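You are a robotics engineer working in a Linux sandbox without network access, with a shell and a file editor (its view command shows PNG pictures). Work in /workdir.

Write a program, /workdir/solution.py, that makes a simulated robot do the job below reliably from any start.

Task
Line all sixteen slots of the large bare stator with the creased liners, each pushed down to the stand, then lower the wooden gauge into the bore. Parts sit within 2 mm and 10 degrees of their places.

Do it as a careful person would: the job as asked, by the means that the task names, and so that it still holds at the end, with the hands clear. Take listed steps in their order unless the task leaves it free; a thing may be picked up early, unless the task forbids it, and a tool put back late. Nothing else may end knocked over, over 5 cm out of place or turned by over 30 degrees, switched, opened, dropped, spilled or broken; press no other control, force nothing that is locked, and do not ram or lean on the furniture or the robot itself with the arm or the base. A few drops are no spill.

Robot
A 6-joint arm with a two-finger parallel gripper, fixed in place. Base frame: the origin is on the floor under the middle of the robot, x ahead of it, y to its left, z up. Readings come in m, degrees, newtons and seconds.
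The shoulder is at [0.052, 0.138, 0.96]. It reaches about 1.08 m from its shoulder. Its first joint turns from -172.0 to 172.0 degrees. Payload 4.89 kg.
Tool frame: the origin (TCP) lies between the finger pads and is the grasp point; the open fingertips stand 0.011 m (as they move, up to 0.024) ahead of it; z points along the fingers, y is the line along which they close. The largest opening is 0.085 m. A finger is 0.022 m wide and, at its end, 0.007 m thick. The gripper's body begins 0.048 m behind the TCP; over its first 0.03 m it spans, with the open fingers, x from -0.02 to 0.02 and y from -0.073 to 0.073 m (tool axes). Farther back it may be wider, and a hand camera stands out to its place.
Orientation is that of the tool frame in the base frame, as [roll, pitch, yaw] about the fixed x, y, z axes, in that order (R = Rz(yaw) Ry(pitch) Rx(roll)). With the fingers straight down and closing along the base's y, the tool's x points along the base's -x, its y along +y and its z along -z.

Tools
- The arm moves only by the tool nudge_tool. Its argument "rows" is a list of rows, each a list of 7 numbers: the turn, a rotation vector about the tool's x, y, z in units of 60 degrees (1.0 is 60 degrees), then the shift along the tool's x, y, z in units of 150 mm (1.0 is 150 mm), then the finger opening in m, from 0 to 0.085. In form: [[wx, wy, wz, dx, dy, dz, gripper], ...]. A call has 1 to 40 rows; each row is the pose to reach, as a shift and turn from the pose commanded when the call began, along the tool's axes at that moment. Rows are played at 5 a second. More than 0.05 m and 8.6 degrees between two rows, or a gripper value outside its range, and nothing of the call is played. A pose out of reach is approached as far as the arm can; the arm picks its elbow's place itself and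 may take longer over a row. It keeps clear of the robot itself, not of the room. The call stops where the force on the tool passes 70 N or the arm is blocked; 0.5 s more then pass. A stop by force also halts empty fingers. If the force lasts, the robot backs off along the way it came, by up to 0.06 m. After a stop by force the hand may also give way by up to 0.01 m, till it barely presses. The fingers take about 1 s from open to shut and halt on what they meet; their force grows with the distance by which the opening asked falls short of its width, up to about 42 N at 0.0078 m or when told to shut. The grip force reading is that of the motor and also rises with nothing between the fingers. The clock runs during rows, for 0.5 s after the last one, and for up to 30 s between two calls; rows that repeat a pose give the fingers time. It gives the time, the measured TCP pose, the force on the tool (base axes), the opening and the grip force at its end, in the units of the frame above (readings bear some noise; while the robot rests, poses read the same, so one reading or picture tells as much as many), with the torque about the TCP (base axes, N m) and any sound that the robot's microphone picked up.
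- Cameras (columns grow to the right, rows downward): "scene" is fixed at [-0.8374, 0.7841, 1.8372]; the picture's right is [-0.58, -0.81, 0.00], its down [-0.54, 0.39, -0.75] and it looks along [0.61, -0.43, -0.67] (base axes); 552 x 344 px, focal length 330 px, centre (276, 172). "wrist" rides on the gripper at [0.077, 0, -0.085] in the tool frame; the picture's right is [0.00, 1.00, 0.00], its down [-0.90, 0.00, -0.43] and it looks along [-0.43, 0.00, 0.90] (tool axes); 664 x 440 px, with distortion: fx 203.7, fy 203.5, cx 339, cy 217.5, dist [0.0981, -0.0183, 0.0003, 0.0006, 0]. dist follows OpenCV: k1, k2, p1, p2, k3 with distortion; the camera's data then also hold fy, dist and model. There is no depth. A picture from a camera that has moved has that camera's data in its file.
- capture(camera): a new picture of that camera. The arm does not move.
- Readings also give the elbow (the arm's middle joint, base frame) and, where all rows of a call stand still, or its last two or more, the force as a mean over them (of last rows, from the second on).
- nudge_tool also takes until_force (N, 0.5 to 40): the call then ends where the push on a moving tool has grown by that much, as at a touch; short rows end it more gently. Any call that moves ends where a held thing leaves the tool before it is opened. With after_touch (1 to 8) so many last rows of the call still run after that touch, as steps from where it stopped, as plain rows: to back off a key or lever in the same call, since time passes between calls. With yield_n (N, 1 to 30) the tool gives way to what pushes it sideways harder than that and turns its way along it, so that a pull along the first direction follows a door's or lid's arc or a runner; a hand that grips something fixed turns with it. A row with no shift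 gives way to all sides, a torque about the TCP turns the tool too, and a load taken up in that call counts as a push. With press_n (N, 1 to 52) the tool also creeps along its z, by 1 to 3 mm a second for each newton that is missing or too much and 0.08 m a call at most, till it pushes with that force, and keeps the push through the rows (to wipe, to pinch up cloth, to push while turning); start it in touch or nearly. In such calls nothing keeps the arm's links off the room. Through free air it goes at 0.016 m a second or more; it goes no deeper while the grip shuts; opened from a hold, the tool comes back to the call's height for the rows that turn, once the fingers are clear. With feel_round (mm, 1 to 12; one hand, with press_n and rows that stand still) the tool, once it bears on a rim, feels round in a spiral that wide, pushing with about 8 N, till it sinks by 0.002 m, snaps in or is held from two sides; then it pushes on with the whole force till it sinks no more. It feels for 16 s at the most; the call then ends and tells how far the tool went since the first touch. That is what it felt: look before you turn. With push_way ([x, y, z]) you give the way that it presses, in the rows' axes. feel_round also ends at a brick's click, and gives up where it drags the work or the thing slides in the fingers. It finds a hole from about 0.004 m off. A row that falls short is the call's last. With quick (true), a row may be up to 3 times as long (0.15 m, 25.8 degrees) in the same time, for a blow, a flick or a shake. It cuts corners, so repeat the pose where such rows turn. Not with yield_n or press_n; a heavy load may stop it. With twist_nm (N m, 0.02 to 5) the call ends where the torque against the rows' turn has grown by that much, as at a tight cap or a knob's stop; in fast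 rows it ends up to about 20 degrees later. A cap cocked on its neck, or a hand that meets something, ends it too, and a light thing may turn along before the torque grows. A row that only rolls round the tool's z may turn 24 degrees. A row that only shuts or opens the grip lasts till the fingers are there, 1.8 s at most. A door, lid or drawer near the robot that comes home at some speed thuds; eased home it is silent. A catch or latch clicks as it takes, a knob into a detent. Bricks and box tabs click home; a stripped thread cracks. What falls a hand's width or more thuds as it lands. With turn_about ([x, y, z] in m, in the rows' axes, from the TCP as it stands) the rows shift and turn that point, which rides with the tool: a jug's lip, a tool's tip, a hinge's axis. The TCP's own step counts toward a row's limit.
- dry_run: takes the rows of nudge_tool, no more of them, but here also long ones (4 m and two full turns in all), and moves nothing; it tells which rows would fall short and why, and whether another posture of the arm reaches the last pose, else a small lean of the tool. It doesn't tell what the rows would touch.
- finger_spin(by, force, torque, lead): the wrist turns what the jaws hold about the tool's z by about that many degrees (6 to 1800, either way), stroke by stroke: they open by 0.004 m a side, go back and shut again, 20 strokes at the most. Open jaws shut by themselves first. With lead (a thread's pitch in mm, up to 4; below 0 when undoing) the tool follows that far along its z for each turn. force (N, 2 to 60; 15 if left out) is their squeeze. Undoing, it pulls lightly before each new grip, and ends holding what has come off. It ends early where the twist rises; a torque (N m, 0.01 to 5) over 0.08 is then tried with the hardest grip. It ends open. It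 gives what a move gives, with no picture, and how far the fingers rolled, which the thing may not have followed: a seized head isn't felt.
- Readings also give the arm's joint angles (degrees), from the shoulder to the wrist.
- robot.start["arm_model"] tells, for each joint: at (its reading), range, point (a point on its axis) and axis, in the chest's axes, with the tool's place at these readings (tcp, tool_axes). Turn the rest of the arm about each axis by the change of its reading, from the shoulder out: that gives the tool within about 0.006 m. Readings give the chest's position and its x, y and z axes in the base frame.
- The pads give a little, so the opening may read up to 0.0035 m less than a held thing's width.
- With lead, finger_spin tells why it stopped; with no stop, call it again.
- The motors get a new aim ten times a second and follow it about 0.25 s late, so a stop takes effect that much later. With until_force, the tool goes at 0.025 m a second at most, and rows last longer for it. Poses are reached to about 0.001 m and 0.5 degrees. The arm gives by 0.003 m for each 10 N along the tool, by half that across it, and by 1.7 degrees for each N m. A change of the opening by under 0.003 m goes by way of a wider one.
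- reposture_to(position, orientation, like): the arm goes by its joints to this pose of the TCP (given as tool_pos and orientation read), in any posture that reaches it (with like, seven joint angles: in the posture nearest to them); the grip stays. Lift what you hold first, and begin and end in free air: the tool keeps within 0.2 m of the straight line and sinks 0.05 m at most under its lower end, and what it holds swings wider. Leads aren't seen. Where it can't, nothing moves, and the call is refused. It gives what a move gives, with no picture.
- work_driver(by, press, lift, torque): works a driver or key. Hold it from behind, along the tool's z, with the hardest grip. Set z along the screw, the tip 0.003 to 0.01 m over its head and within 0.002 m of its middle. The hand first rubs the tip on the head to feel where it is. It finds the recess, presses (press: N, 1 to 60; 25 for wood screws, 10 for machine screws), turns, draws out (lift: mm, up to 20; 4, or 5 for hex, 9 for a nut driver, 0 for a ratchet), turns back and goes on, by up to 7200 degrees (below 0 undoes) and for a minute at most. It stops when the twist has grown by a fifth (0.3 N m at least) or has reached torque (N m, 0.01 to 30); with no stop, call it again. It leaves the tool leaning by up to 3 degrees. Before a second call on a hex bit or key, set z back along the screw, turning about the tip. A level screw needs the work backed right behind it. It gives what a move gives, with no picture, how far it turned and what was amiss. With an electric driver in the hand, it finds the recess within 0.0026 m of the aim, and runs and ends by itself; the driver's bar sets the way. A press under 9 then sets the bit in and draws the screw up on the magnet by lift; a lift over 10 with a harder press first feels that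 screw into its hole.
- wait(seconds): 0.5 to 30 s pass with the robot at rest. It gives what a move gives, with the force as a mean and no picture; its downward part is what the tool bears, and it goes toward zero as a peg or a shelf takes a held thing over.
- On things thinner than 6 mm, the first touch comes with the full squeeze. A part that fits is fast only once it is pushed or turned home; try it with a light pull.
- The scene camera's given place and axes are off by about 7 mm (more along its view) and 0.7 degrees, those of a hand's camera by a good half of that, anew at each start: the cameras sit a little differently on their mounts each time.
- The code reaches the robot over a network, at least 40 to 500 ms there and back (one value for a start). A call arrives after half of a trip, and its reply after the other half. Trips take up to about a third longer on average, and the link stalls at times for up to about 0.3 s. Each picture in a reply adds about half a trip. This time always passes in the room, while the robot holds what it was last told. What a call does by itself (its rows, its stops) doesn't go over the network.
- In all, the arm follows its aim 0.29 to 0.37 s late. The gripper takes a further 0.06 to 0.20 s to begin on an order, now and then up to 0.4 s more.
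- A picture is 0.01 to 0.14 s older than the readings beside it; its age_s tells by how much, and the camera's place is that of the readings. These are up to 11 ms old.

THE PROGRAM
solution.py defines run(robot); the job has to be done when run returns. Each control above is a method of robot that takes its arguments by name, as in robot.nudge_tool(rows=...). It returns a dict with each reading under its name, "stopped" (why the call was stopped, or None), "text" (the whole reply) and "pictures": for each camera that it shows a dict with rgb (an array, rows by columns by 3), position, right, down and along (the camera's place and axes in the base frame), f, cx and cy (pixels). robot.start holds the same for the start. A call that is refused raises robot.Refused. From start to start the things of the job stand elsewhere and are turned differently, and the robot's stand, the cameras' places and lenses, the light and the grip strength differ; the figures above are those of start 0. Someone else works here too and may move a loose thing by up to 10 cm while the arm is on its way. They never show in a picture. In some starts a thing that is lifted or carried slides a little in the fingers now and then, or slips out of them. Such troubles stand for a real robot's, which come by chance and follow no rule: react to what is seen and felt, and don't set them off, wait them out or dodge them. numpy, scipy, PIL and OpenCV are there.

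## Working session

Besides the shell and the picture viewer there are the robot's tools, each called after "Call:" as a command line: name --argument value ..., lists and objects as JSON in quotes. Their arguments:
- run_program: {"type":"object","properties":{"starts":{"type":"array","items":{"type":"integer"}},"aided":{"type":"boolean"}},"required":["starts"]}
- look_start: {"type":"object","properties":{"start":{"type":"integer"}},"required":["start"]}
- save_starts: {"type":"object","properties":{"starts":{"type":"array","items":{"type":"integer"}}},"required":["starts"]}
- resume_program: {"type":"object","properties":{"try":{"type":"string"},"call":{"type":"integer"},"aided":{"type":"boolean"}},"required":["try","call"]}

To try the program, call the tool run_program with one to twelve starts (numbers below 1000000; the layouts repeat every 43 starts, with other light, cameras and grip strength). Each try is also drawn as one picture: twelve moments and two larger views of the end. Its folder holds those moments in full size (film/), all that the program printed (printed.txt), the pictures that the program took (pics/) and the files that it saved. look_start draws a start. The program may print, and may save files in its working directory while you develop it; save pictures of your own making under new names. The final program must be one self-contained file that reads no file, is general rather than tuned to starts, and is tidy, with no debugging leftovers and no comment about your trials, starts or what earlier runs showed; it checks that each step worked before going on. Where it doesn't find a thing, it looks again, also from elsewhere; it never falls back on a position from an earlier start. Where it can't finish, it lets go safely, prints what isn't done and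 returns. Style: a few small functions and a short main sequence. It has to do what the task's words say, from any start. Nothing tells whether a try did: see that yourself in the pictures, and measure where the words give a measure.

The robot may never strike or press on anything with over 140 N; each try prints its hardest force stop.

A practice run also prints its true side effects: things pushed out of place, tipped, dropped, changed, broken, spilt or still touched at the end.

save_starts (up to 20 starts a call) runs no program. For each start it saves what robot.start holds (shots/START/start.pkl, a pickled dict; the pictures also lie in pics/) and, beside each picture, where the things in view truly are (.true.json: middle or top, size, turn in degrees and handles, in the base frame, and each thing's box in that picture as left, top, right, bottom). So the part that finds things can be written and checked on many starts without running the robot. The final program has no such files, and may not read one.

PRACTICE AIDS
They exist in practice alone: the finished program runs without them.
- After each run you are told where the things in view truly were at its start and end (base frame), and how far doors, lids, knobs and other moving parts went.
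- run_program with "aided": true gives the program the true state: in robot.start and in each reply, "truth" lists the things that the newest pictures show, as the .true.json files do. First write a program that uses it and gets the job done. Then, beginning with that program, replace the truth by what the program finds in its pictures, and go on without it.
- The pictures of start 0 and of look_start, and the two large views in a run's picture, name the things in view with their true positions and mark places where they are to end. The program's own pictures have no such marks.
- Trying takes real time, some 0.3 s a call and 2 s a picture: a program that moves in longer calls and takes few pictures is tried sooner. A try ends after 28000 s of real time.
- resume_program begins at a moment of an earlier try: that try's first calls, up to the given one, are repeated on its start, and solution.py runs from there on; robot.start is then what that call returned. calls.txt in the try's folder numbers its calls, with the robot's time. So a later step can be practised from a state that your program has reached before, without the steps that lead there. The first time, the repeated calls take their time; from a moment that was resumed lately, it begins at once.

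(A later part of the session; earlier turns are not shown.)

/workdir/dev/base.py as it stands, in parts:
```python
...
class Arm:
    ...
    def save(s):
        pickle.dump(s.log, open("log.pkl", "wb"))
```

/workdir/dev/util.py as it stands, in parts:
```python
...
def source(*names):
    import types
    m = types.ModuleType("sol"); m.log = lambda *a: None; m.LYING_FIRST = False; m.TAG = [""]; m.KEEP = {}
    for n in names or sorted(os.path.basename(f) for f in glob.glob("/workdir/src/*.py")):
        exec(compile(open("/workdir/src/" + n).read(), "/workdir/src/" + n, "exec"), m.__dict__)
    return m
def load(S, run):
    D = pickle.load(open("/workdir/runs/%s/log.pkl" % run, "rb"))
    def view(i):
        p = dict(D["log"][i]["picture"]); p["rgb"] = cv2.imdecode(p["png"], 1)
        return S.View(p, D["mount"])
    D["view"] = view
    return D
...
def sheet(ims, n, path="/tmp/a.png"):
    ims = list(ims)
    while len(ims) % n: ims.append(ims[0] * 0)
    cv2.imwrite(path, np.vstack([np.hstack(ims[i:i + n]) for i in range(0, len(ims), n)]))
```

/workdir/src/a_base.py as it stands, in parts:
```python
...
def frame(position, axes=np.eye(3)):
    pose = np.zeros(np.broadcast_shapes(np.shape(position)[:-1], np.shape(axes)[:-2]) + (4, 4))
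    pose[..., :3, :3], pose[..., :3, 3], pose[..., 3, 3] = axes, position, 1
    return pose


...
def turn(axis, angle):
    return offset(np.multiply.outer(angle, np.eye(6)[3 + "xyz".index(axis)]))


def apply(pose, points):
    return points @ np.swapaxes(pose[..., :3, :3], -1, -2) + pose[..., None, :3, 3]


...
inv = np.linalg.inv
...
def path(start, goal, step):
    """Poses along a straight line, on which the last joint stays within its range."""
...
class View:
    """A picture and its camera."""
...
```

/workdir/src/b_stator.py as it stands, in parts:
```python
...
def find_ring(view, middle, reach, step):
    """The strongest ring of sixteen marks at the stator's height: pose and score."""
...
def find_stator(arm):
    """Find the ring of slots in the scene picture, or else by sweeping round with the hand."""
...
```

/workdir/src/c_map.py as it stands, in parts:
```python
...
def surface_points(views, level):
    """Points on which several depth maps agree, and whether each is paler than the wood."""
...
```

Call:
run_program --starts '[221,224,228,246,225,230]'

```text
start 221: the program ran to its end; ended at 1048 s after 596 calls; force stops 0; side effects: none; picture: runs/034_start221/film.png
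truly, at the start (base frame, m): creased slot liner middle [0.23, 0.52, 0.765], turned 146.0 degrees; creased slot liner middle [0.138, 0.738, 0.779], turned -125.0 degrees; creased slot liner middle [0.239, 0.62, 0.765], turned 51.0 degrees; creased slot liner middle [0.117, 0.833, 0.75], turned 44.0 degrees; creased slot liner middle [0.049, 0.702, 0.765], turned -53.0 degrees; creased slot liner middle [0.099, 0.669, 0.765], turned -171.0 degrees; creased slot liner middle [0.192, 0.711, 0.765], turned -43.0 degrees; creased slot liner middle [0.399, 0.354, 0.765], turned 147.0 degrees; creased slot liner middle [0.332, 0.417, 0.765], turned 135.0 degrees; creased slot liner middle [0.471, 0.78, 0.765], turned -69.0 degrees; creased slot liner middle [0.507, 0.493, 0.765], turned 102.0 degrees; creased slot liner middle [0.564, 0.479, 0.765], turned 87.0 degrees; creased slot liner middle [0.548, 0.534, 0.765], turned -33.0 degrees; creased slot liner middle [0.508, 0.596, 0.765], turned -19.0 degrees; wooden bore gauge middle [0.561, 0.639, 0.777], turned 135.0 degrees
truly, at the end (base frame, m): creased slot liner middle [0.348, 0.769, 0.785], turned 113.0 degrees; creased slot liner middle [0.33, 0.676, 0.785], turned -135.0 degrees; creased slot liner middle [0.37, 0.773, 0.785], turned 90.0 degrees; creased slot liner middle [0.318, 0.695, 0.785], turned -157.0 degrees; creased slot liner middle [0.348, 0.664, 0.785], turned -112.0 degrees; creased slot liner middle [0.318, 0.738, 0.785], turned 158.0 degrees; creased slot liner middle [0.313, 0.716, 0.785], turned 180.0 degrees; creased slot liner middle [0.33, 0.756, 0.785], turned 135.0 degrees; creased slot liner middle [0.37, 0.66, 0.785], turned -89.0 degrees; creased slot liner middle [0.422, 0.738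, 0.785], turned 23.0 degrees; creased slot liner middle [0.391, 0.664, 0.785], turned -67.0 degrees; creased slot liner middle [0.41, 0.756, 0.785], turned 46.0 degrees; creased slot liner middle [0.41, 0.677, 0.785], turned -46.0 degrees; creased slot liner middle [0.422, 0.695, 0.785], turned -23.0 degrees; creased slot liner middle [0.391, 0.768, 0.785], turned 68.0 degrees; creased slot liner middle [0.426, 0.716, 0.785], turned 0.0 degrees
All sixteen slots are lined and the gauge is in the bore.

start 224: the program ran to its end; ended at 1102 s after 634 calls; force stops 0; side effects: none; picture: runs/034_start224/film.png
truly, at the start (base frame, m): creased slot liner middle [0.277, 0.703, 0.746], turned 38.0 degrees; creased slot liner middle [0.236, 0.746, 0.779], turned -125.0 degrees; creased slot liner middle [0.276, 0.551, 0.765], turned 42.0 degrees; creased slot liner middle [0.209, 0.724, 0.779], turned 144.0 degrees; creased slot liner middle [0.103, 0.748, 0.765], turned 30.0 degrees; creased slot liner middle [0.2, 0.667, 0.765], turned 44.0 degrees; creased slot liner middle [0.347, 0.84, 0.765], turned 17.0 degrees; creased slot liner middle [0.307, 0.641, 0.765], turned 161.0 degrees; creased slot liner middle [0.555, 0.465, 0.765], turned 150.0 degrees; creased slot liner middle [0.432, 0.491, 0.779], turned 67.0 degrees; creased slot liner middle [0.341, 0.489, 0.765], turned 116.0 degrees; creased slot liner middle [0.317, 0.54, 0.765], turned -140.0 degrees; creased slot liner middle [0.349, 0.619, 0.765], turned -38.0 degrees; creased slot liner middle [0.386, 0.43, 0.765], turned -47.0 degrees; creased slot liner middle [0.533, 0.637, 0.765], turned 143.0 degrees; wooden bore gauge middle [0.643, 0.625, 0.777], turned 145.0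 degrees
truly, at the end (base frame, m): creased slot liner middle [0.441, 0.66, 0.785], turned -90.0 degrees; creased slot liner middle [0.419, 0.769, 0.785], turned 113.0 degrees; creased slot liner middle [0.388, 0.695, 0.785], turned -158.0 degrees; creased slot liner middle [0.481, 0.676, 0.785], turned -46.0 degrees; creased slot liner middle [0.462, 0.769, 0.785], turned 67.0 degrees; creased slot liner middle [0.481, 0.756, 0.785], turned 45.0 degrees; creased slot liner middle [0.441, 0.773, 0.785], turned 91.0 degrees; creased slot liner middle [0.401, 0.756, 0.785], turned 133.0 degrees; creased slot liner middle [0.384, 0.716, 0.785], turned 178.0 degrees; creased slot liner middle [0.497, 0.716, 0.785], turned 0.0 degrees; creased slot liner middle [0.493, 0.695, 0.785], turned -21.0 degrees; creased slot liner middle [0.419, 0.664, 0.785], turned -112.0 degrees; creased slot liner middle [0.4, 0.676, 0.785], turned -135.0 degrees; creased slot liner middle [0.389, 0.738, 0.785], turned 157.0 degrees; creased slot liner middle [0.462, 0.664, 0.785], turned -67.0 degrees; creased slot liner middle [0.493, 0.738, 0.785], turned 23.0 degrees
All sixteen slots are lined and the gauge is in the bore.

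start 228: the program ran to its end; ended at 2961 s after 1817 calls; force stops 0; side effects: pk bearing was pushed out of place; picture: runs/034_start228/film.png
truly, at the start (base frame, m): creased slot liner middle [0.599, 0.44, 0.765], turned -90.0 degrees; creased slot liner middle [0.619, 0.102, 0.765], turned 153.0 degrees; creased slot liner middle [0.691, 0.233, 0.765], turned -56.0 degrees; creased slot liner middle [0.634, 0.256, 0.765], turned -157.0 degrees; creased slot liner middle [0.647, 0.169, 0.765], turned -154.0 degrees; creased slot liner middle [0.788, 0.317, 0.765], turned 11.0 degrees; creased slot liner middle [0.583, 0.147, 0.765], turned 19.0 degrees; creased slot liner middle [0.602, 0.211, 0.765], turned 163.0 degrees; creased slot liner middle [0.707, -0.109, 0.765], turned 133.0 degrees; creased slot liner middle [0.624, 0.291, 0.765], turned 54.0 degrees; creased slot liner middle [0.971, -0.052, 0.765], turned -110.0 degrees; creased slot liner middle [0.588, -0.028, 0.765], turned 89.0 degrees; creased slot liner middle [0.629, -0.059, 0.765], turned -24.0 degrees; creased slot liner middle [0.696, 0.157, 0.765], turned 171.0 degrees; creased slot liner middle [0.656, 0.046, 0.779], turned -138.0 degrees; creased slot liner middle [0.705, -0.053, 0.765], turned 81.0 degrees
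truly, at the end (base frame, m): creased slot liner middle [0.766, 0.174, 0.785], turned -158.0 degrees; creased slot liner middle [0.87, 0.217, 0.785], turned 23.0 degrees; creased slot liner middle [0.858, 0.235, 0.785], turned 45.0 degrees; creased slot liner middle [0.762, 0.195, 0.785], turned 180.0 degrees; creased slot liner middle [0.87, 0.173, 0.785], turned -23.0 degrees; creased slot liner middle [0.971, -0.052, 0.765], turned -110.0 degrees; creased slot liner middle [0.766, 0.216, 0.785], turned 157.0 degrees; creased slot liner middle [0.875, 0.195, 0.785], turned 0.0 degrees; wooden bore gauge middle [0.901, -0.064, 0.777], turned -59.0 degrees; liner rack middle [0.759, 0.38, 0.755], turned -96.0 degrees; scrap tray middle [0.778, 0.63, 0.756], turned -90.0 degrees; worn shaft seal middle [0.669, 0.66, 0.749], turned 90.0 degrees; seal card middle [0.663, 0.66, 0.741], turned -90.0 degrees; wing nut middle [0.703, 0.768, 0.86], turned -90.0 degrees; large bare stator middle [0.818, 0.195, 0.772], turned -90.0 degrees; boxed bearing middle [0.666, 0.195, 0.75], turned -1.0 degrees
Looking again: something slipped out of the fingers.
Looking again: the fingers came down on something.
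Looking again: 1 of the slots could not be lined.
Looking again: 1 of the slots could not be lined.
Looking again: 1 of the slots could not be lined.
Looking again: 1 of the slots could not be lined.
Looking again: 1 of the slots could not be lined.
Looking again: 1 of the slots could not be lined.
Looking again: 1 of the slots could not be lined.
Looking again: 1 of the slots could not be lined.
Looking again: 1 of the slots could not be lined.
Looking again: 1 of the slots could not be lined.
Looking again: 1 of the slots could not be lined.
Not done: the slots are not all lined and the gauge is not in the bore (1 of the slots could not be lined).

start 246: the program ran to its end; ended at 976 s after 559 calls; force stops 0; side effects: none; picture: runs/034_start246/film.png
truly, at the start (base frame, m): creased slot liner middle [0.24, 0.587, 0.765], turned 175.0 degrees; creased slot liner middle [0.322, 0.516, 0.765], turned 44.0 degrees; creased slot liner middle [0.349, 0.608, 0.765], turned -139.0 degrees; creased slot liner middle [0.115, 0.752, 0.779], turned 84.0 degrees; creased slot liner middle [0.121, 0.828, 0.765], turned -4.0 degrees; creased slot liner middle [0.166, 0.827, 0.779], turned -116.0 degrees; creased slot liner middle [0.282, 0.6, 0.765], turned 109.0 degrees; creased slot liner middle [0.152, 0.767, 0.779], turned 154.0 degrees; creased slot liner middle [0.562, 0.479, 0.765], turned 61.0 degrees; creased slot liner middle [0.372, 0.455, 0.765], turned -120.0 degrees; creased slot liner middle [0.453, 0.6, 0.765], turned 148.0 degrees; creased slot liner middle [0.412, 0.913, 0.765], turned -107.0 degrees; creased slot liner middle [0.569, 0.745, 0.765], turned 104.0 degrees; creased slot liner middle [0.498, 0.541, 0.779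], turned -47.0 degrees; creased slot liner middle [0.293, 0.649, 0.765], turned -15.0 degrees; creased slot liner middle [0.228, 0.696, 0.765], turned -38.0 degrees
truly, at the end (base frame, m): creased slot liner middle [0.365, 0.712, 0.785], turned -135.0 degrees; creased slot liner middle [0.427, 0.7, 0.785], turned -68.0 degrees; creased slot liner middle [0.384, 0.7, 0.785], turned -112.0 degrees; creased slot liner middle [0.427, 0.804, 0.785], turned 68.0 degrees; creased slot liner middle [0.383, 0.804, 0.785], turned 113.0 degrees; creased slot liner middle [0.405, 0.808, 0.785], turned 90.0 degrees; creased slot liner middle [0.353, 0.73, 0.785], turned -157.0 degrees; creased slot liner middle [0.365, 0.792, 0.785], turned 136.0 degrees; creased slot liner middle [0.457, 0.73, 0.785], turned -22.0 degrees; creased slot liner middle [0.405, 0.695, 0.785], turned -90.0 degrees; creased slot liner middle [0.462, 0.752, 0.785], turned 1.0 degrees; creased slot liner middle [0.457, 0.773, 0.785], turned 22.0 degrees; creased slot liner middle [0.445, 0.792, 0.785], turned 45.0 degrees; creased slot liner middle [0.445, 0.712, 0.785], turned -45.0 degrees; creased slot liner middle [0.349, 0.751, 0.785], turned -179.0 degrees; creased slot liner middle [0.353, 0.773, 0.785], turned 156.0 degrees
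All sixteen slots are lined and the gauge is in the bore.

start 225: the program ran to its end; ended at 987 s after 572 calls; force stops 0; side effects: none; picture: runs/034_start225/film.png
truly, at the start (base frame, m): creased slot liner middle [0.319, 0.578, 0.765], turned 138.0 degrees; creased slot liner middle [0.424, 0.543, 0.765], turned -93.0 degrees; creased slot liner middle [0.384, 0.587, 0.765], turned -95.0 degrees; creased slot liner middle [0.36, 0.87, 0.765], turned -102.0 degrees; creased slot liner middle [0.521, 0.566, 0.765], turned 47.0 degrees; creased slot liner middle [0.154, 0.687, 0.765], turned -2.0 degrees; creased slot liner middle [0.413, 0.474, 0.765], turned -177.0 degrees; creased slot liner middle [0.392, 0.762, 0.765], turned 141.0 degrees; creased slot liner middle [0.399, 0.419, 0.765], turned 108.0 degrees; creased slot liner middle [0.274, 0.609, 0.765], turned 153.0 degrees; creased slot liner middle [0.589, 0.527, 0.779], turned 70.0 degrees; creased slot liner middle [0.664, 0.508, 0.765], turned -25.0 degrees; creased slot liner middle [0.531, 0.535, 0.779], turned -148.0 degrees; creased slot liner middle [0.624, 0.42, 0.765], turned 36.0 degrees; creased slot liner middle [0.506, 0.408, 0.779], turned -169.0 degrees; creased slot liner middle [0.633, 0.464, 0.765], turned 47.0 degrees
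truly, at the end (base frame, m): creased slot liner middle [0.424, 0.659, 0.785], turned -157.0 degrees; creased slot liner middle [0.497, 0.629, 0.785], turned -66.0 degrees; creased slot liner middle [0.424, 0.702, 0.785], turned 158.0 degrees; creased slot liner middle [0.476, 0.738, 0.785], turned 91.0 degrees; creased slot liner middle [0.528, 0.659, 0.785], turned -23.0 degrees; creased slot liner middle [0.436, 0.721, 0.785], turned 135.0 degrees; creased slot liner middle [0.455, 0.629, 0.785], turned -112.0 degrees; creased slot liner middle [0.454, 0.733, 0.785], turned 112.0 degrees; creased slot liner middle [0.436, 0.641, 0.785], turned -135.0 degrees; creased slot liner middle [0.42, 0.681, 0.785], turned -178.0 degrees; creased slot liner middle [0.516, 0.721, 0.785], turned 46.0 degrees; creased slot liner middle [0.528, 0.702, 0.785], turned 21.0 degrees; creased slot liner middle [0.498, 0.733, 0.785], turned 68.0 degrees; creased slot liner middle [0.516, 0.641, 0.785], turned -43.0 degrees; creased slot liner middle [0.476, 0.625, 0.785], turned -90.0 degrees; creased slot liner middle [0.532, 0.681, 0.785], turned 1.0 degrees
All sixteen slots are lined and the gauge is in the bore.

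start 230: the program ran to its end; ended at 2631 s after 1654 calls; force stops 0; side effects: none; picture: runs/034_start230/film.png
truly, at the start (base frame, m): creased slot liner middle [0.174, 0.919, 0.765], turned -38.0 degrees; creased slot liner middle [0.158, 0.768, 0.779], turned -104.0 degrees; creased slot liner middle [0.238, 0.689, 0.765], turned -43.0 degrees; creased slot liner middle [0.214, 0.802, 0.765], turned -122.0 degrees; creased slot liner middle [0.148, 0.936, 0.765], turned -134.0 degrees; creased slot liner middle [0.035, 0.777, 0.779], turned -77.0 degrees; creased slot liner middle [0.18, 0.639, 0.765], turned 31.0 degrees; creased slot liner middle [0.146, 0.72, 0.765], turned -161.0 degrees; creased slot liner middle [0.185, 0.74, 0.765], turned 151.0 degrees; creased slot liner middle [0.381, 0.579, 0.765], turned -152.0 degrees; creased slot liner middle [0.464, 0.639, 0.765], turned -166.0 degrees; creased slot liner middle [0.253, 0.594, 0.765], turned -135.0 degrees; creased slot liner middle [0.223, 0.559, 0.765], turned -29.0 degrees; creased slot liner middle [0.27, 0.532, 0.765], turned 19.0 degrees; creased slot liner middle [0.176, 0.698, 0.765], turned 133.0 degrees; wooden bore gauge middle [0.525, 0.674, 0.777], turned 135.0 degrees
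truly, at the end (base frame, m): creased slot liner middle [0.621, 0.684, 0.765], turned -104.0 degrees; creased slot liner middle [0.374, 0.712, 0.785], turned -44.0 degrees; creased slot liner middle [0.356, 0.7, 0.785], turned -68.0 degrees; wooden bore gauge middle [0.525, 0.674, 0.777], turned 135.0 degrees; liner rack middle [0.133, 0.812, 0.755], turned -45.0 degrees; scrap tray middle [-0.001, 1.031, 0.756], turned -45.0 degrees; worn shaft seal middle [-0.1, 0.975, 0.749], turned 135.0 degrees; seal card middle [-0.104, 0.971, 0.741], turned -45.0 degrees; large bare stator middle [0.334, 0.752, 0.772], turned -45.0 degrees; wing nut middle [-0.152, 1.076, 0.86], turned -45.0 degrees; leaflet middle [0.507, 0.924, 0.873], turned -45.0 degrees; pump cover middle [-0.196, 1.119, 0.856], turned -45.0 degrees; water pump body middle [-0.193, 1.123, 0.799], turned -45.0 degrees; leaflet middle [0.047, 1.362, 0.873], turned -45.0 degrees
Looking again: 1 of the slots could not be lined.
Looking again: 1 of the slots could not be lined.
Looking again: 1 of the slots could not be lined.
Looking again: 1 of the slots could not be lined.
Looking again: 1 of the slots could not be lined.
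Looking again: 1 of the slots could not be lined.
Looking again: 1 of the slots could not be lined.
Looking again: 1 of the slots could not be lined.
Looking again: 1 of the slots could not be lined.
Looking again: 1 of the slots could not be lined.
Looking again: 1 of the slots could not be lined.
Looking again: 1 of the slots could not be lined.
Not done: the slots are not all lined and the gauge is not in the bore (1 of the slots could not be lined).
```

View /workdir/runs/034_start228/film.png

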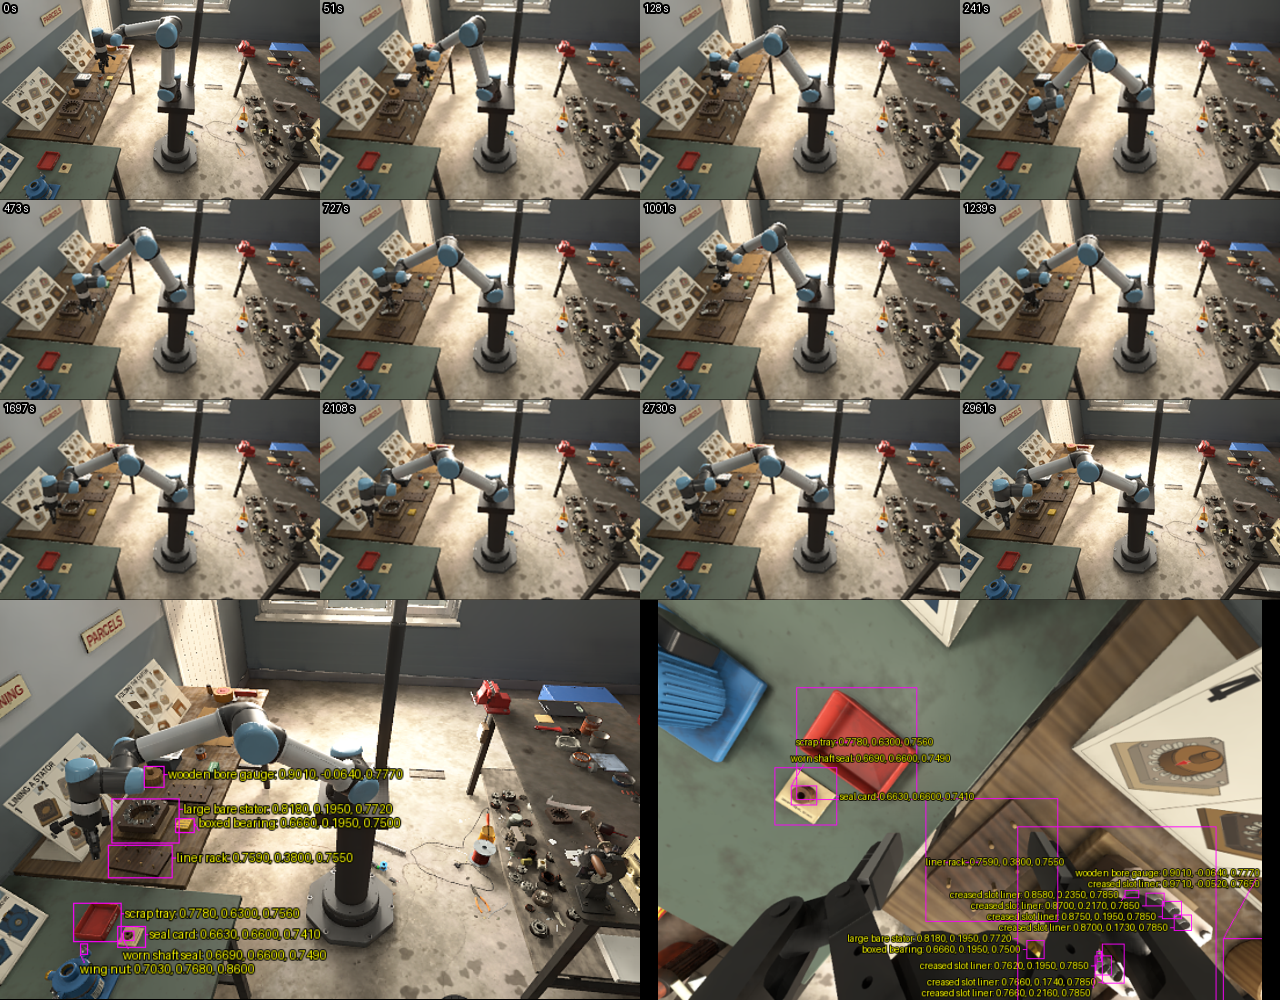

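View /workdir/runs/034_start230/film.png

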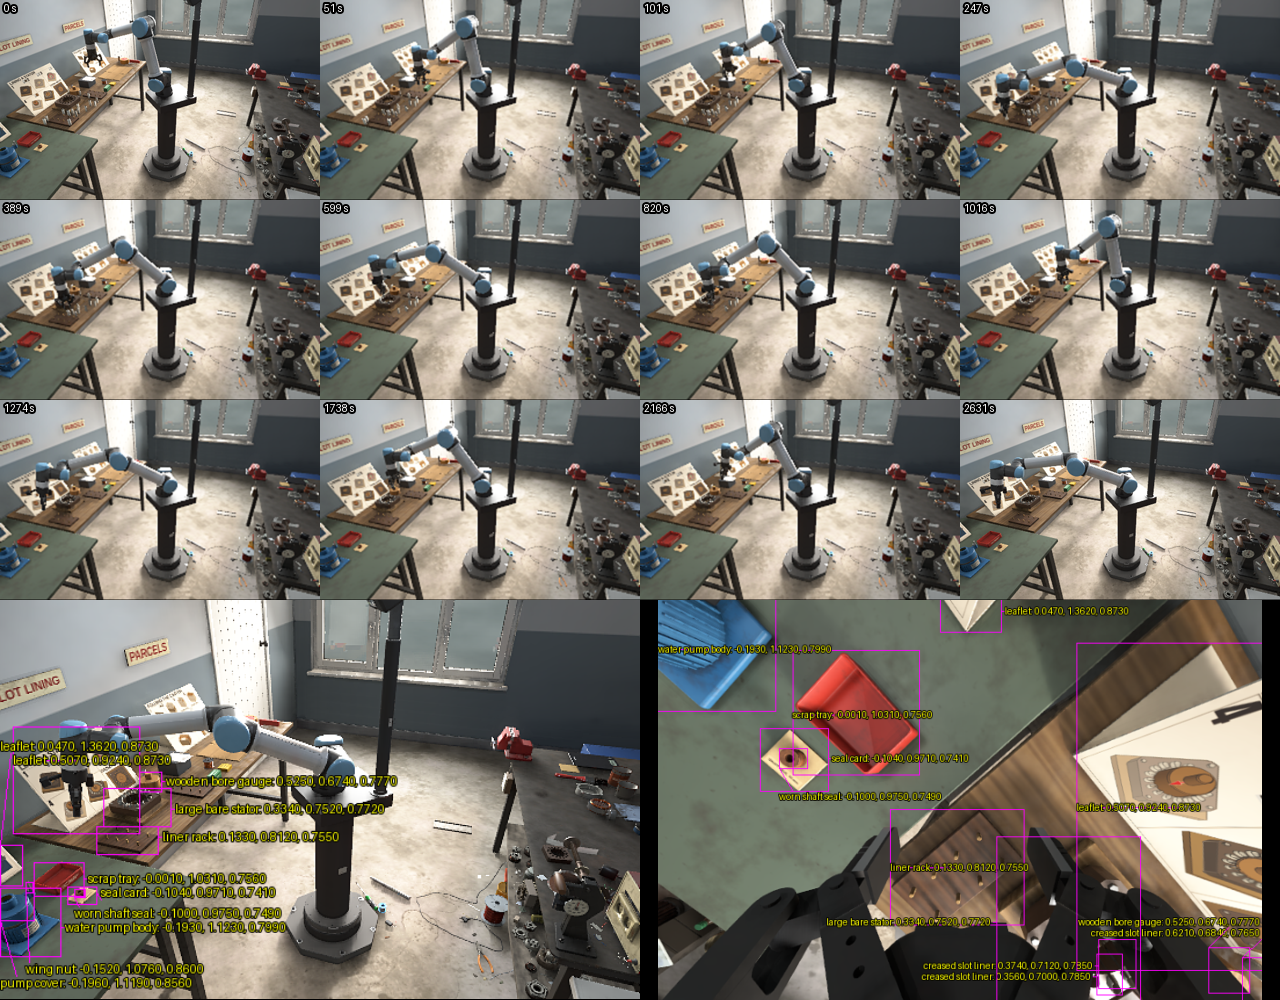

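```bash
cd /workdir; ls runs/034_start228; ls runs/034_start228/pics | wc -l; ls runs/034_start228/pics | head -6; head -c 1200 runs/034_start228/calls.txt; cat runs/034_start228/pics/003_wrist.json | head -c 900; echo; cat dev/util.py dev/det9.py; cat dev/logger.py; ls shots | tr '\n' ' '
```

```text
calls.txt
film
film.png
pics
printed.txt
solution.py
1424
000_scene.json
000_scene.png
000_wrist.json
000_wrist.png
001_scene.json
001_scene.png
1 0.2 s capture
2 3.3 s nudge_tool
3 3.7 s capture
4 5.7 s nudge_tool
5 6.0 s capture
6 9.4 s nudge_tool
7 9.7 s capture
8 13.1 s nudge_tool
9 13.4 s capture
10 15.4 s nudge_tool
11 15.8 s capture
12 19.2 s nudge_tool
13 19.5 s capture
14 22.8 s nudge_tool
15 23.2 s capture
16 25.7 s nudge_tool
17 26.1 s capture
18 29.4 s nudge_tool
19 29.8 s capture
20 33.1 s nudge_tool
21 33.5 s capture
22 36.0 s nudge_tool
23 36.4 s capture
24 44.4 s nudge_tool
25 44.7 s capture
26 46.5 s nudge_tool
27 46.8 s capture
28 48.5 s nudge_tool
29 48.9 s capture
30 50.6 s nudge_tool
31 51.0 s capture
32 52.7 s nudge_tool
33 53.0 s capture
34 54.8 s nudge_tool
35 55.1 s capture
36 56.8 s nudge_tool
37 57.2 s capture
38 58.9 s nudge_tool
39 59.2 s capture
40 61.0 s nudge_tool
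41 61.3 s capture
42 63.2 s nudge_tool
43 63.5 s capture
44 65.2 s nudge_tool
45 65.6 s capture
46 67.3 s nudge_tool
47 67.7 s capture
48 69.5 s nudge_tool
49 69.9 s capture
50 71.7 s nudge_tool
51 72.0 s capture
52 73.9 s nudge_tool
53 74.2 s capture
54 76.5 s nudge_tool
55 76.9 s capture
56 78.6 s nudge_tool
57 79.0 s capture
58 80.7 s nudge_tool
59 81.0 s capture
60 82.8 s nudge_tool
61 83.1 s capture
62 84.9 s nudge_tool
63 85.2{"position": [0.7919, 0.1893, 1.1055], "right": [-0.076, 0.9971, 0.0034], "down": [0.8997, 0.0671, 0.4312], "along": [0.4297, 0.0358, -0.9022], "f": 203.7, "cx": 339.0, "cy": 217.5, "fy": 203.5, "dist": [0.0981, -0.0183, 0.0003, 0.0006, 0], "model": "radial", "age_s": 0.039}
import sys, os, pickle, time, glob
os.environ["OMP_NUM_THREADS"] = "1"
import numpy as np, cv2
np.set_printoptions(precision=2, suppress=True, linewidth=220)
def source(*names):
    import types
    m = types.ModuleType("sol"); m.log = lambda *a: None; m.LYING_FIRST = False; m.TAG = [""]; m.KEEP = {}
    for n in names or sorted(os.path.basename(f) for f in glob.glob("/workdir/src/*.py")):
        exec(compile(open("/workdir/src/" + n).read(), "/workdir/src/" + n, "exec"), m.__dict__)
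    return m
def load(S, run):
    D = pickle.load(open("/workdir/runs/%s/log.pkl" % run, "rb"))
    def view(i):
        p = dict(D["log"][i]["picture"]); p["rgb"] = cv2.imdecode(p["png"], 1)
        return S.View(p, D["mount"])
    D["view"] = view
    return D
def truth(D, idx=None):
    seen = {}
    for i, l in enumerate(D["log"]):
        if idx is not None and i not in idx: continue
        for t in l["truth"] or []:
            if not any(k["name"] == t["name"] and np.linalg.norm(np.subtract(k["centre"], t["centre"])) < 0.004 for k in seen.values()): seen[len(seen)] = t
    return list(seen.values())
def sheet(ims, n, path="/tmp/a.png"):
    ims = list(ims)
    while len(ims) % n: ims.append(ims[0] * 0)
    cv2.imwrite(path, np.vstack([np.hstack(ims[i:i + n]) for i in range(0, len(ims), n)]))
from util import *
S=source(); S.log=lambda *a: print('     ',a[0],(np.linalg.inv(st)@a[1])[:3,3].round(3)*1000,'U' if abs(a[1][2,2])>0.99 else 'L','%.2f'%a[2]) if a[0]=='  seen' else 0
for a in sys.argv[1:]:
    r,k=a.split(':'); k=int(k); D=load(S,r); idx=[i for i,l in enumerate(D['log']) if l['tag']=='survey'][45*k:45*k+45]; V=[D['view'](i) for i in idx]; st=D['stator']; del D
    t=time.time(); b=S.Bench(V,st); print(a,len(b.liners),'+',(~b.empty).sum(),'%.0fs'%(time.time()-t),flush=True)

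# ==== dev harness
import pickle, time
np.set_printoptions(precision=2, suppress=True, linewidth=220)
LOG, TAG = [], [""]
_f = [None]
def _fmt(v):
    if isinstance(v, np.ndarray) and v.shape == (4, 4):
        return "<%s z%s x%s>" % ((v[:3, 3] * 1000).round(1), v[:3, 2].round(3), v[:3, 0].round(2))
    if isinstance(v, (float, np.floating)): return "%.3f" % v
    if isinstance(v, (list, tuple)): return "[" + " ".join(_fmt(k) for k in v) + "]"
    return str(v)
CALLS = [0]
def log(*a):
    if _f[0] is None: _f[0] = open("log.txt", "w")
    _f[0].write("c%d p%d " % (CALLS[0], len(LOG)) + " ".join(_fmt(v) for v in a) + "\n"); _f[0].flush()
class Spy:
    def __init__(s, robot): s.r = robot; s.start = robot.start; s.Refused = robot.Refused; s.last = robot.start
    def capture(s, camera):
        CALLS[0] += 1
        r = s.r.capture(camera=camera)
        if camera == "wrist":
            p = dict(r["pictures"]["wrist"]); p["png"] = cv2.imencode(".png", p.pop("rgb"))[1]
            LOG.append(dict(picture=p, truth=r.get("truth"), tag=TAG[0], call=CALLS[0], last={k: v for k, v in s.last.items() if k not in ("pictures", "truth")}))
        return r
    def __getattr__(s, name):
        def call(**kw):
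            CALLS[0] += 1
            s.last = r = getattr(s.r, name)(**kw)
            if (r["stopped"] and "as much as was asked" not in r["stopped"]) or "out of reach" in r["text"] or "sound" in r["text"]: log("  reply:", r["stopped"], "|", [l for l in r["text"].split("\n") if "reach" in l or "sound" in l])
            return r
        return call
KEEP = {}
_run = run
def run(robot):
    t = time.process_time()
    try: _run(Spy(robot))
    finally:
        log("cpu", time.process_time() - t)
        pickle.dump(dict(log=LOG, **KEEP), open("log.pkl", "wb"))
LYING_FIRST = False
DROPS = [0]
_pick_up = pick_up
def pick_up(arm, bench, pick):
    """Test aid: drop the last few standing liners on their way, to practise the recovery."""
    if DROPS[0] and sum(map(is_upright, bench.liners)) <= DROPS[0]:
        n, DROPS[0] = DROPS[0], 0
        rng = np.random.default_rng(int(abs(arm.mount[0]) * 1e7))
        for k in range(n):
            job = next_job(bench)
            if not job or job[1] is not None: break
            pick, _, liner = job
            grip = _pick_up(arm, bench, pick)
            bench.liners = [o for o in bench.liners if o is not liner]
            slot = bench.slots[rng.choice(np.flatnonzero(bench.empty))] if k % 2 else bench.slots[rng.integers(16)]
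            goal = rolled(slot[:3, 3] + (STACK_HEIGHT + 0.025 + grip[2, 3]) * UP, -UP, roll_of(arm.aim))
            if k % 2:
                travel(arm, bench, frame(rng.normal(0, 0.002, 3)) @ goal @ turn("y", rng.normal(0, 0.08)), load=apply(grip, LINER_BODY[::25])); arm.move(opening=0.04, rest=3)
            else:
                here = arm.aim[:3, 3] * [1, 1, 0] + goal[2, 3] * UP; d = goal[:3, 3] - here; L = np.linalg.norm(d)
                start = frame(-unit(d) * min(L, rng.uniform(0.07, 0.22))) @ raised(goal, 0.005)
                travel(arm, bench, start, load=apply(grip, LINER_BODY[::25])); arm.move(frame(unit(d) * 0.14) @ start, 0.045)
            log("DROPPED", k)
            arm.move(raised(arm.aim, 0.04))
        raise Lost("injected")
    return _pick_up(arm, bench, pick)
BORE = [0]
_insert = insert
def insert(arm, bench, grip, slot):
    """Test aid: drop the last liners into the bore."""
    if BORE[0] and bench.empty.sum() <= 5:
        BORE[0] -= 1
        rng = np.random.default_rng(CALLS[0])
        goal = frame(np.r_[rng.uniform(-0.022, 0.022, 2), 0.046] + bench.stator[:3, 3], slot[:3, :3]) @ inv(grip)
        travel(arm, bench, goal, load=apply(grip, LINER_BODY[::25]))
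        arm.move(frame(np.r_[rng.normal(0, 0.012, 2), 0]) @ goal @ turn("y", 0.15), 0.04, step=0.01, rest=3)
        log("DROPPED", 0)
        raise Lost("injected")
    return _insert(arm, bench, grip, slot)
0 1 10 11 12 13 14 15 16 17 18 19 2 20 21 22 23 24 25 26 27 28 29 3 30 31 32 33 34 35 36 37 38 39 4 40 41 42 43 44 5 6 7 8 9 
```

```bash
cd /workdir; cat >> dev/util.py <<'E'
import json
def pic(run, i):
    base = "/workdir/runs/%s/pics/%03d_wrist" % (run, i)
    p = json.load(open(base + ".json")); p["rgb"] = cv2.imread(base + ".png")[..., ::-1].copy()
    return p
def wrist_ids(run):
    return sorted(int(os.path.basename(f).split("_")[0]) for f in glob.glob("/workdir/runs/%s/pics/*_wrist.json" % run))
def replay(S, run):
    """stator and mount from the calibration pictures of a run without a log"""
    cache = "/tmp/cal_%s.pkl" % run
    if os.path.exists(cache): return pickle.load(open(cache, "rb"))
    ids = wrist_ids(run)[1:]
    class A:
        mount = np.zeros(6); k = 0
        def move(s, *a, **k): return True
        def look(s): s.k += 1; return S.View(pic(run, ids[s.k - 1]), s.mount)
        class robot:
            @staticmethod
            def capture(camera):
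                base = "/workdir/runs/%s/pics/001_scene" % run
                p = json.load(open(base + ".json")); p["rgb"] = cv2.imread(base + ".png")[..., ::-1].copy()
                return dict(pictures=dict(scene=p))
    a = A(); st = S.find_stator(a); out = (st, a.mount, ids[a.k:])
    pickle.dump(out, open(cache, "wb")); return out
def surveys(S, run, n=45):
    """first picture ids of the surveys"""
    st, mount, ids = replay(S, run)
    P = np.array([json.load(open("/workdir/runs/%s/pics/%03d_wrist.json" % (run, i)))["position"] for i in ids])
    L = S.apply(np.linalg.inv(st), P); out = []; k = 0
    while k + n <= len(ids):
        d = np.diff(L[k:k + 15, 1])
        if (np.abs(d - 0.0443) < 0.012).all(): out.append(ids[k:k + n]); k += n
        else: k += 1
    return out
E
cat > dev/lay.py <<'E'
from util import *
for n in range(43):
    T=[]
    for f in glob.glob('/workdir/shots/%d/**/*.true.json'%n,recursive=True)+glob.glob('/workdir/shots/%d/**/*.true.json'%(n+43),recursive=True):
        d=json.load(open(f)); d=d if isinstance(d,list) else d.get('things',d)
        T+=d
    if n==0: print(T[0], set(t['name'] for t in T))
    st=[t for t in T if t['name']=='large bare stator']
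    L=np.unique(np.round([t['centre'] for t in T if t['name']=='creased slot liner'],3),axis=0)
    print(n,len(L),len(st), end=' | ')
E
timeout 100 python3 dev/lay.py; ls shots/13 shots/13/pics; sed -n 1,60p runs/034_start228/printed.txt | cut -c1-150 | head -3
```

```text
{'name': 'creased slot liner', 'centre': [0.333, 0.834, 0.765], 'size': [0.02, 0.014, 0.05], 'yaw': 120.0, 'tilt': 0, 'foot_top_z': [0.74, 0.79]} {'creased slot liner'}
0 16 0 | 1 16 0 | 2 16 0 | 3 16 0 | 4 16 0 | 5 15 0 | 6 16 0 | 7 16 0 | 8 15 0 | 9 16 0 | 10 16 0 | 11 16 0 | 12 16 0 | 13 15 0 | 14 16 0 | 15 16 0 | 16 15 0 | 17 16 0 | 18 16 0 | 19 16 0 | 20 16 0 | 21 16 0 | 22 14 0 | 23 16 0 | 24 16 0 | 25 15 0 | 26 16 0 | 27 16 0 | 28 16 0 | 29 16 0 | 30 16 0 | 31 16 0 | 32 16 0 | 33 16 0 | 34 16 0 | 35 16 0 | 36 16 0 | 37 16 0 | 38 16 0 | 39 16 0 | 40 16 0 | 41 16 0 | 42 15 0 | shots/13:
pics
start.pkl

shots/13/pics:
000_scene.json
000_scene.png
000_scene.true.json
000_wrist.json
000_wrist.png
000_wrist.true.json
Looking again: something slipped out of the fingers.
Looking again: the fingers came down on something.
Looking again: 1 of the slots could not be lined.
```

```bash
cd /workdir/dev; cat > r1.py <<'E'
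from util import *
S=source()
for run in ('034_start228','034_start230'):
    st,mount,ids=replay(S,run); print(run,st[:3,3],st[:3,0],mount*1000,[s[0] for s in surveys(S,run)])
E
timeout 300 python3 r1.py
```

```text
034_start228 [0.82 0.2  0.8 ] [ 1. -0.  0.] [ 0.34 -2.42 -7.12 -3.65  5.44  8.32] [31, 535, 761, 856, 950, 1045, 1139, 1234, 1328, 1422, 1516, 1610, 1704, 1798]
034_start230 [0.33 0.75 0.8 ] [0.71 0.71 0.  ] [ 1.59  2.   -5.65  2.5   4.06 -5.67] [31, 592, 688, 783, 878, 972, 1067, 1161, 1256, 1350, 1444, 1538, 1632]
```

```bash
cd /workdir/dev; cat > lay.py <<'E'
from util import *
S=source(); allL=[]
for n in range(43):
    T=[]
    for f in glob.glob('/workdir/shots/%d/pics/*.true.json'%n):
        d=json.load(open(f)); T+=d if isinstance(d,list) else d.get('things',d)
    base='/workdir/shots/%d/pics/000_scene'%n
    p=json.load(open(base+'.json')); p['rgb']=cv2.imread(base+'.png')[...,::-1].copy()
    ring,sc=S.find_ring(S.View(p),np.array([0.06,0,0.8]),1.0,0.003)
    L=np.unique(np.round([t['centre'] for t in T if t['name']=='creased slot liner'],3),axis=0)
    c=ring[:3,3]; a=0 if np.arctan2(c[1],c[0])<0.6 else 45
    st=S.frame(c)@S.turn('z',np.radians(a)); Q=S.apply(np.linalg.inv(st),L)
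    allL+= [(n,*q) for q in Q]
    far=Q[Q[:,0]>0.07]
    print(n,len(L),c[:2].round(2),a,'x %.2f..%.2f y %.2f..%.2f'%(Q[:,0].min(),Q[:,0].max(),Q[:,1].min(),Q[:,1].max()),' '.join('(%.0f %.0f)'%(q[0]*1000,q[1]*1000) for q in far), sorted(set(t['name'] for t in T)-{'creased slot liner'}) if len(L)<16 else '')
np.save('/tmp/allL.npy',np.array(allL))
E
timeout 300 python3 lay.py
```

```text
0 16 [0.45 0.73] 45 x -0.24..0.09 y -0.28..0.26 (91 -267) 
1 16 [0.48 0.77] 45 x -0.24..0.09 y -0.32..0.23 (87 -285) 
2 16 [0.4  0.73] 45 x -0.21..0.10 y -0.28..0.23 (105 192) 
3 16 [0.42 0.61] 45 x -0.24..0.08 y -0.28..0.25 (81 198) 
4 16 [0.52 0.76] 45 x -0.28..0.08 y -0.25..0.22 (78 -0) 
5 15 [0.39 0.61] 45 x -0.23..0.06 y -0.28..0.24  ['wooden bore gauge']
6 16 [0.38 0.73] 45 x -0.26..0.10 y -0.31..0.26 (99 -30) 
7 16 [0.37 0.61] 45 x -0.20..0.12 y -0.26..0.26 (119 160) 
8 15 [0.4  0.74] 45 x -0.28..0.01 y -0.30..0.25  ['wooden bore gauge']
9 16 [0.47 0.72] 45 x -0.27..-0.00 y -0.24..0.28  
10 16 [0.48 0.69] 45 x -0.25..0.04 y -0.29..0.23  
11 16 [0.44 0.73] 45 x -0.25..0.07 y -0.24..0.22 (74 149) 
12 16 [0.33 0.74] 45 x -0.22..0.11 y -0.28..0.25 (107 137) 
13 15 [0.83 0.17] 0 x -0.24..0.14 y -0.28..0.27 (144 -222) ['wooden bore gauge']
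14 16 [0.43 0.71] 45 x -0.21..0.14 y -0.30..0.25 (138 -66) 
15 16 [0.37 0.77] 45 x -0.25..0.12 y -0.24..0.27 (120 -242) 
16 15 [0.5  0.71] 45 x -0.28..-0.02 y -0.26..0.16  ['wooden bore gauge']
17 16 [ 0.72 -0.12] 0 x -0.21..0.13 y -0.29..0.26 (77 217) (80 -254) (88 130) (131 -242) 
18 16 [0.39 0.73] 45 x -0.25..0.10 y -0.28..0.26 (99 -1) (90 -279) 
19 16 [0.8  0.26] 0 x -0.22..0.13 y -0.32..0.23 (73 104) (104 152) (131 -49) 
20 16 [0.43 0.69] 45 x -0.26..0.03 y -0.29..0.21  
21 16 [0.4  0.76] 45 x -0.24..0.12 y -0.28..0.26 (121 70) 
22 14 [0.37 0.66] 45 x -0.24..0.10 y -0.28..0.24 (101 1) ['liner rack', 'wooden bore gauge']
23 16 [0.43 0.67] 45 x -0.26..0.18 y -0.32..0.17 (143 -99) (151 -316) (178 -290) 
24 16 [ 0.84 -0.2 ] 0 x -0.24..0.03 y -0.30..0.26  
25 15 [0.46 0.61] 45 x -0.27..0.04 y -0.25..0.27  ['wooden bore gauge']
26 16 [0.34 0.61] 45 x -0.24..0.05 y -0.27..0.20  
27 16 [0.28 0.67] 45 x -0.24..0.12 y -0.34..0.22 (117 -59) 
28 16 [0.36 0.7 ] 45 x -0.27..0.09 y -0.22..0.26 (92 93) 
29 16 [0.48 0.75] 45 x -0.23..0.07 y -0.28..0.23 (74 124) 
30 16 [0.29 0.74] 45 x -0.25..0.12 y -0.20..0.28 (81 148) (120 40) 
31 16 [0.38 0.74] 45 x -0.21..0.14 y -0.31..0.25 (143 102) (135 -128) 
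32 16 [ 0.58 -0.47] 0 x -0.35..0.11 y -0.13..0.36 (75 242) (108 265) 
33 16 [0.45 0.66] 45 x -0.25..0.10 y -0.29..0.25 (76 153) (99 64) 
34 16 [0.3  0.71] 45 x -0.23..0.04 y -0.28..0.27  
35 16 [0.46 0.67] 45 x -0.19..0.09 y -0.29..0.27 (90 -118) 
36 16 [0.3  0.78] 45 x -0.23..0.10 y -0.32..0.21 (100 125) 
37 16 [0.42 0.74] 45 x -0.24..0.11 y -0.28..0.25 (112 -245) 
38 16 [0.46 0.73] 45 x -0.25..0.11 y -0.27..0.21 (100 13) (107 -267) 
39 16 [0.33 0.76] 45 x -0.20..0.12 y -0.31..0.22 (118 30) (123 -30) (116 -266) 
40 16 [0.31 0.7 ] 45 x -0.27..-0.01 y -0.26..0.28  
41 16 [0.41 0.74] 45 x -0.24..0.09 y -0.25..0.27 (90 175) 
42 15 [0.37 0.73] 45 x -0.18..0.16 y -0.32..0.25 (78 147) (158 -92) (95 -274) ['wooden bore gauge']
```

```bash
cd /workdir/dev; cat topview.py | head -30; cat > r2.py <<'E'
from util import *
S=source()
for a in sys.argv[1:]:
    run,k=a.split(':'); st,mount,ids=replay(S,run); V=[S.View(pic(run,i),mount) for i in surveys(S,run)[int(k)]]
    pts,pale=S.surface_points(V,st[2,3]-S.STATOR_HEIGHT)
    pickle.dump((pts,pale),open('/tmp/pts_%s_%s.pkl'%(run,k),'wb'))
    L=S.apply(np.linalg.inv(st),pts); H=np.zeros((400,500),np.float32); Pm=np.zeros((400,500),np.float32)
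    ok=(np.abs(L[:,0])<0.399)&(np.abs(L[:,1])<0.499); r=(200-L[ok,0]/0.002).astype(int); c=(250-L[ok,1]/0.002).astype(int)
    np.maximum.at(H,(r,c),np.float32(L[ok,2]+0.061+0.01)); np.maximum.at(Pm,(r,c),np.float32(pale[ok]&(L[ok,2]>-0.056)))
    im=cv2.applyColorMap(np.uint8(np.clip(H/0.12,0,1)*255),cv2.COLORMAP_TURBO); im[H==0]=0
    cv2.imwrite('/tmp/top_%s_%s.png'%(run[-3:],k),np.hstack([im,np.dstack([np.uint8(Pm*255)]*3)]))
E
timeout 280 python3 r2.py 034_start228:0 034_start228:1 & timeout 280 python3 r2.py 034_start230:0 034_start230:1; wait; python3 -c "
import cv2,numpy as np
cv2.imwrite('/tmp/a.png',np.vstack([cv2.imread('/tmp/top_%s.png'%n) for n in ('228_0','228_1','230_1')]))"
```

```text
import sys, pickle, json, numpy as np, cv2
def proj(c, P):
    d = np.asarray(P) - c['position']
    z = d @ c['along']; x = d @ c['right'] / z; y = d @ c['down'] / z
    if 'dist' in c:
        k1, k2, p1, p2, k3 = c['dist']; r2 = x*x+y*y; g = 1+k1*r2+k2*r2*r2
        x, y = x*g+2*p1*x*y+p2*(r2+2*x*x), y*g+p1*(r2+2*y*y)+2*p2*x*y
    return np.stack([c['f']*x+c['cx'], c.get('fy', c['f'])*y+c['cy']], -1)
def ortho(c, x0, y0, n, res, z):
    X, Y = np.meshgrid(x0+np.arange(n)*res, y0+(n-1-np.arange(n))*res)
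    uv = proj(c, np.stack([X, Y, X*0+z], -1)).astype(np.float32)
    return cv2.remap(c['rgb'], uv[..., 0], uv[..., 1], cv2.INTER_CUBIC)
if __name__ == '__main__':
    out = []
    for s in map(int, sys.argv[1:]):
        st = pickle.load(open('/workdir/shots/%d/start.pkl' % s, 'rb'))
        im = ortho(st['pictures']['scene'], -0.1, -0.9+0.0 if s in (32,) else 0.0, 550, 0.002, 0.78)
        out.append(im[..., ::-1])
    while len(out) % 3: out.append(out[0]*0)
    cv2.imwrite('/tmp/a.png', np.vstack([np.hstack(out[i:i+3]) for i in range(0, len(out), 3)]))
```

View /tmp/a.png

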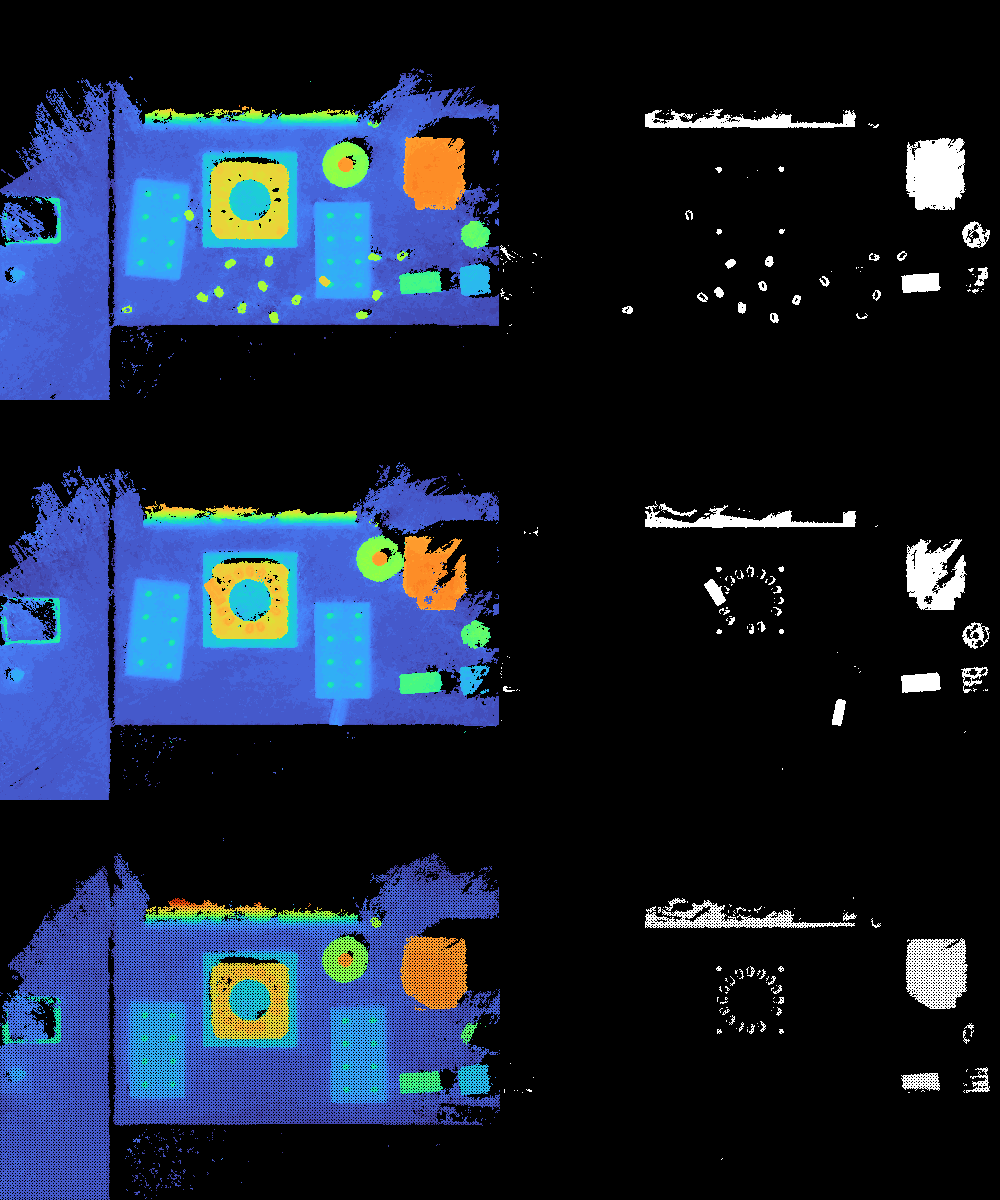

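```bash
cd /workdir/dev; cat > r3.py <<'E'
from util import *
S=source(); run=sys.argv[1]; a,b=int(sys.argv[2]),int(sys.argv[3]); w=int(sys.argv[4]) if len(sys.argv)>4 else 332
ids=[i for i in wrist_ids(run) if a<=i<=b]; ims=[]
if len(sys.argv)>5: ids=ids[::int(sys.argv[5])]
for i in ids:
    im=cv2.resize(pic(run,i)['rgb'][...,::-1],(w,w*440//664),interpolation=cv2.INTER_AREA).copy(); cv2.putText(im,str(i),(4,16),0,0.5,(0,255,255),1); ims.append(im)
sheet(ims,max(1,1330//w)); print(ids)
E
timeout 100 python3 r3.py 034_start228 622 762 266
```

```text
[622, 624, 626, 629, 631, 642, 649, 651, 653, 656, 665, 676, 679, 690, 697, 699, 701, 704, 712, 726, 728, 746, 748, 750, 754, 761]
```

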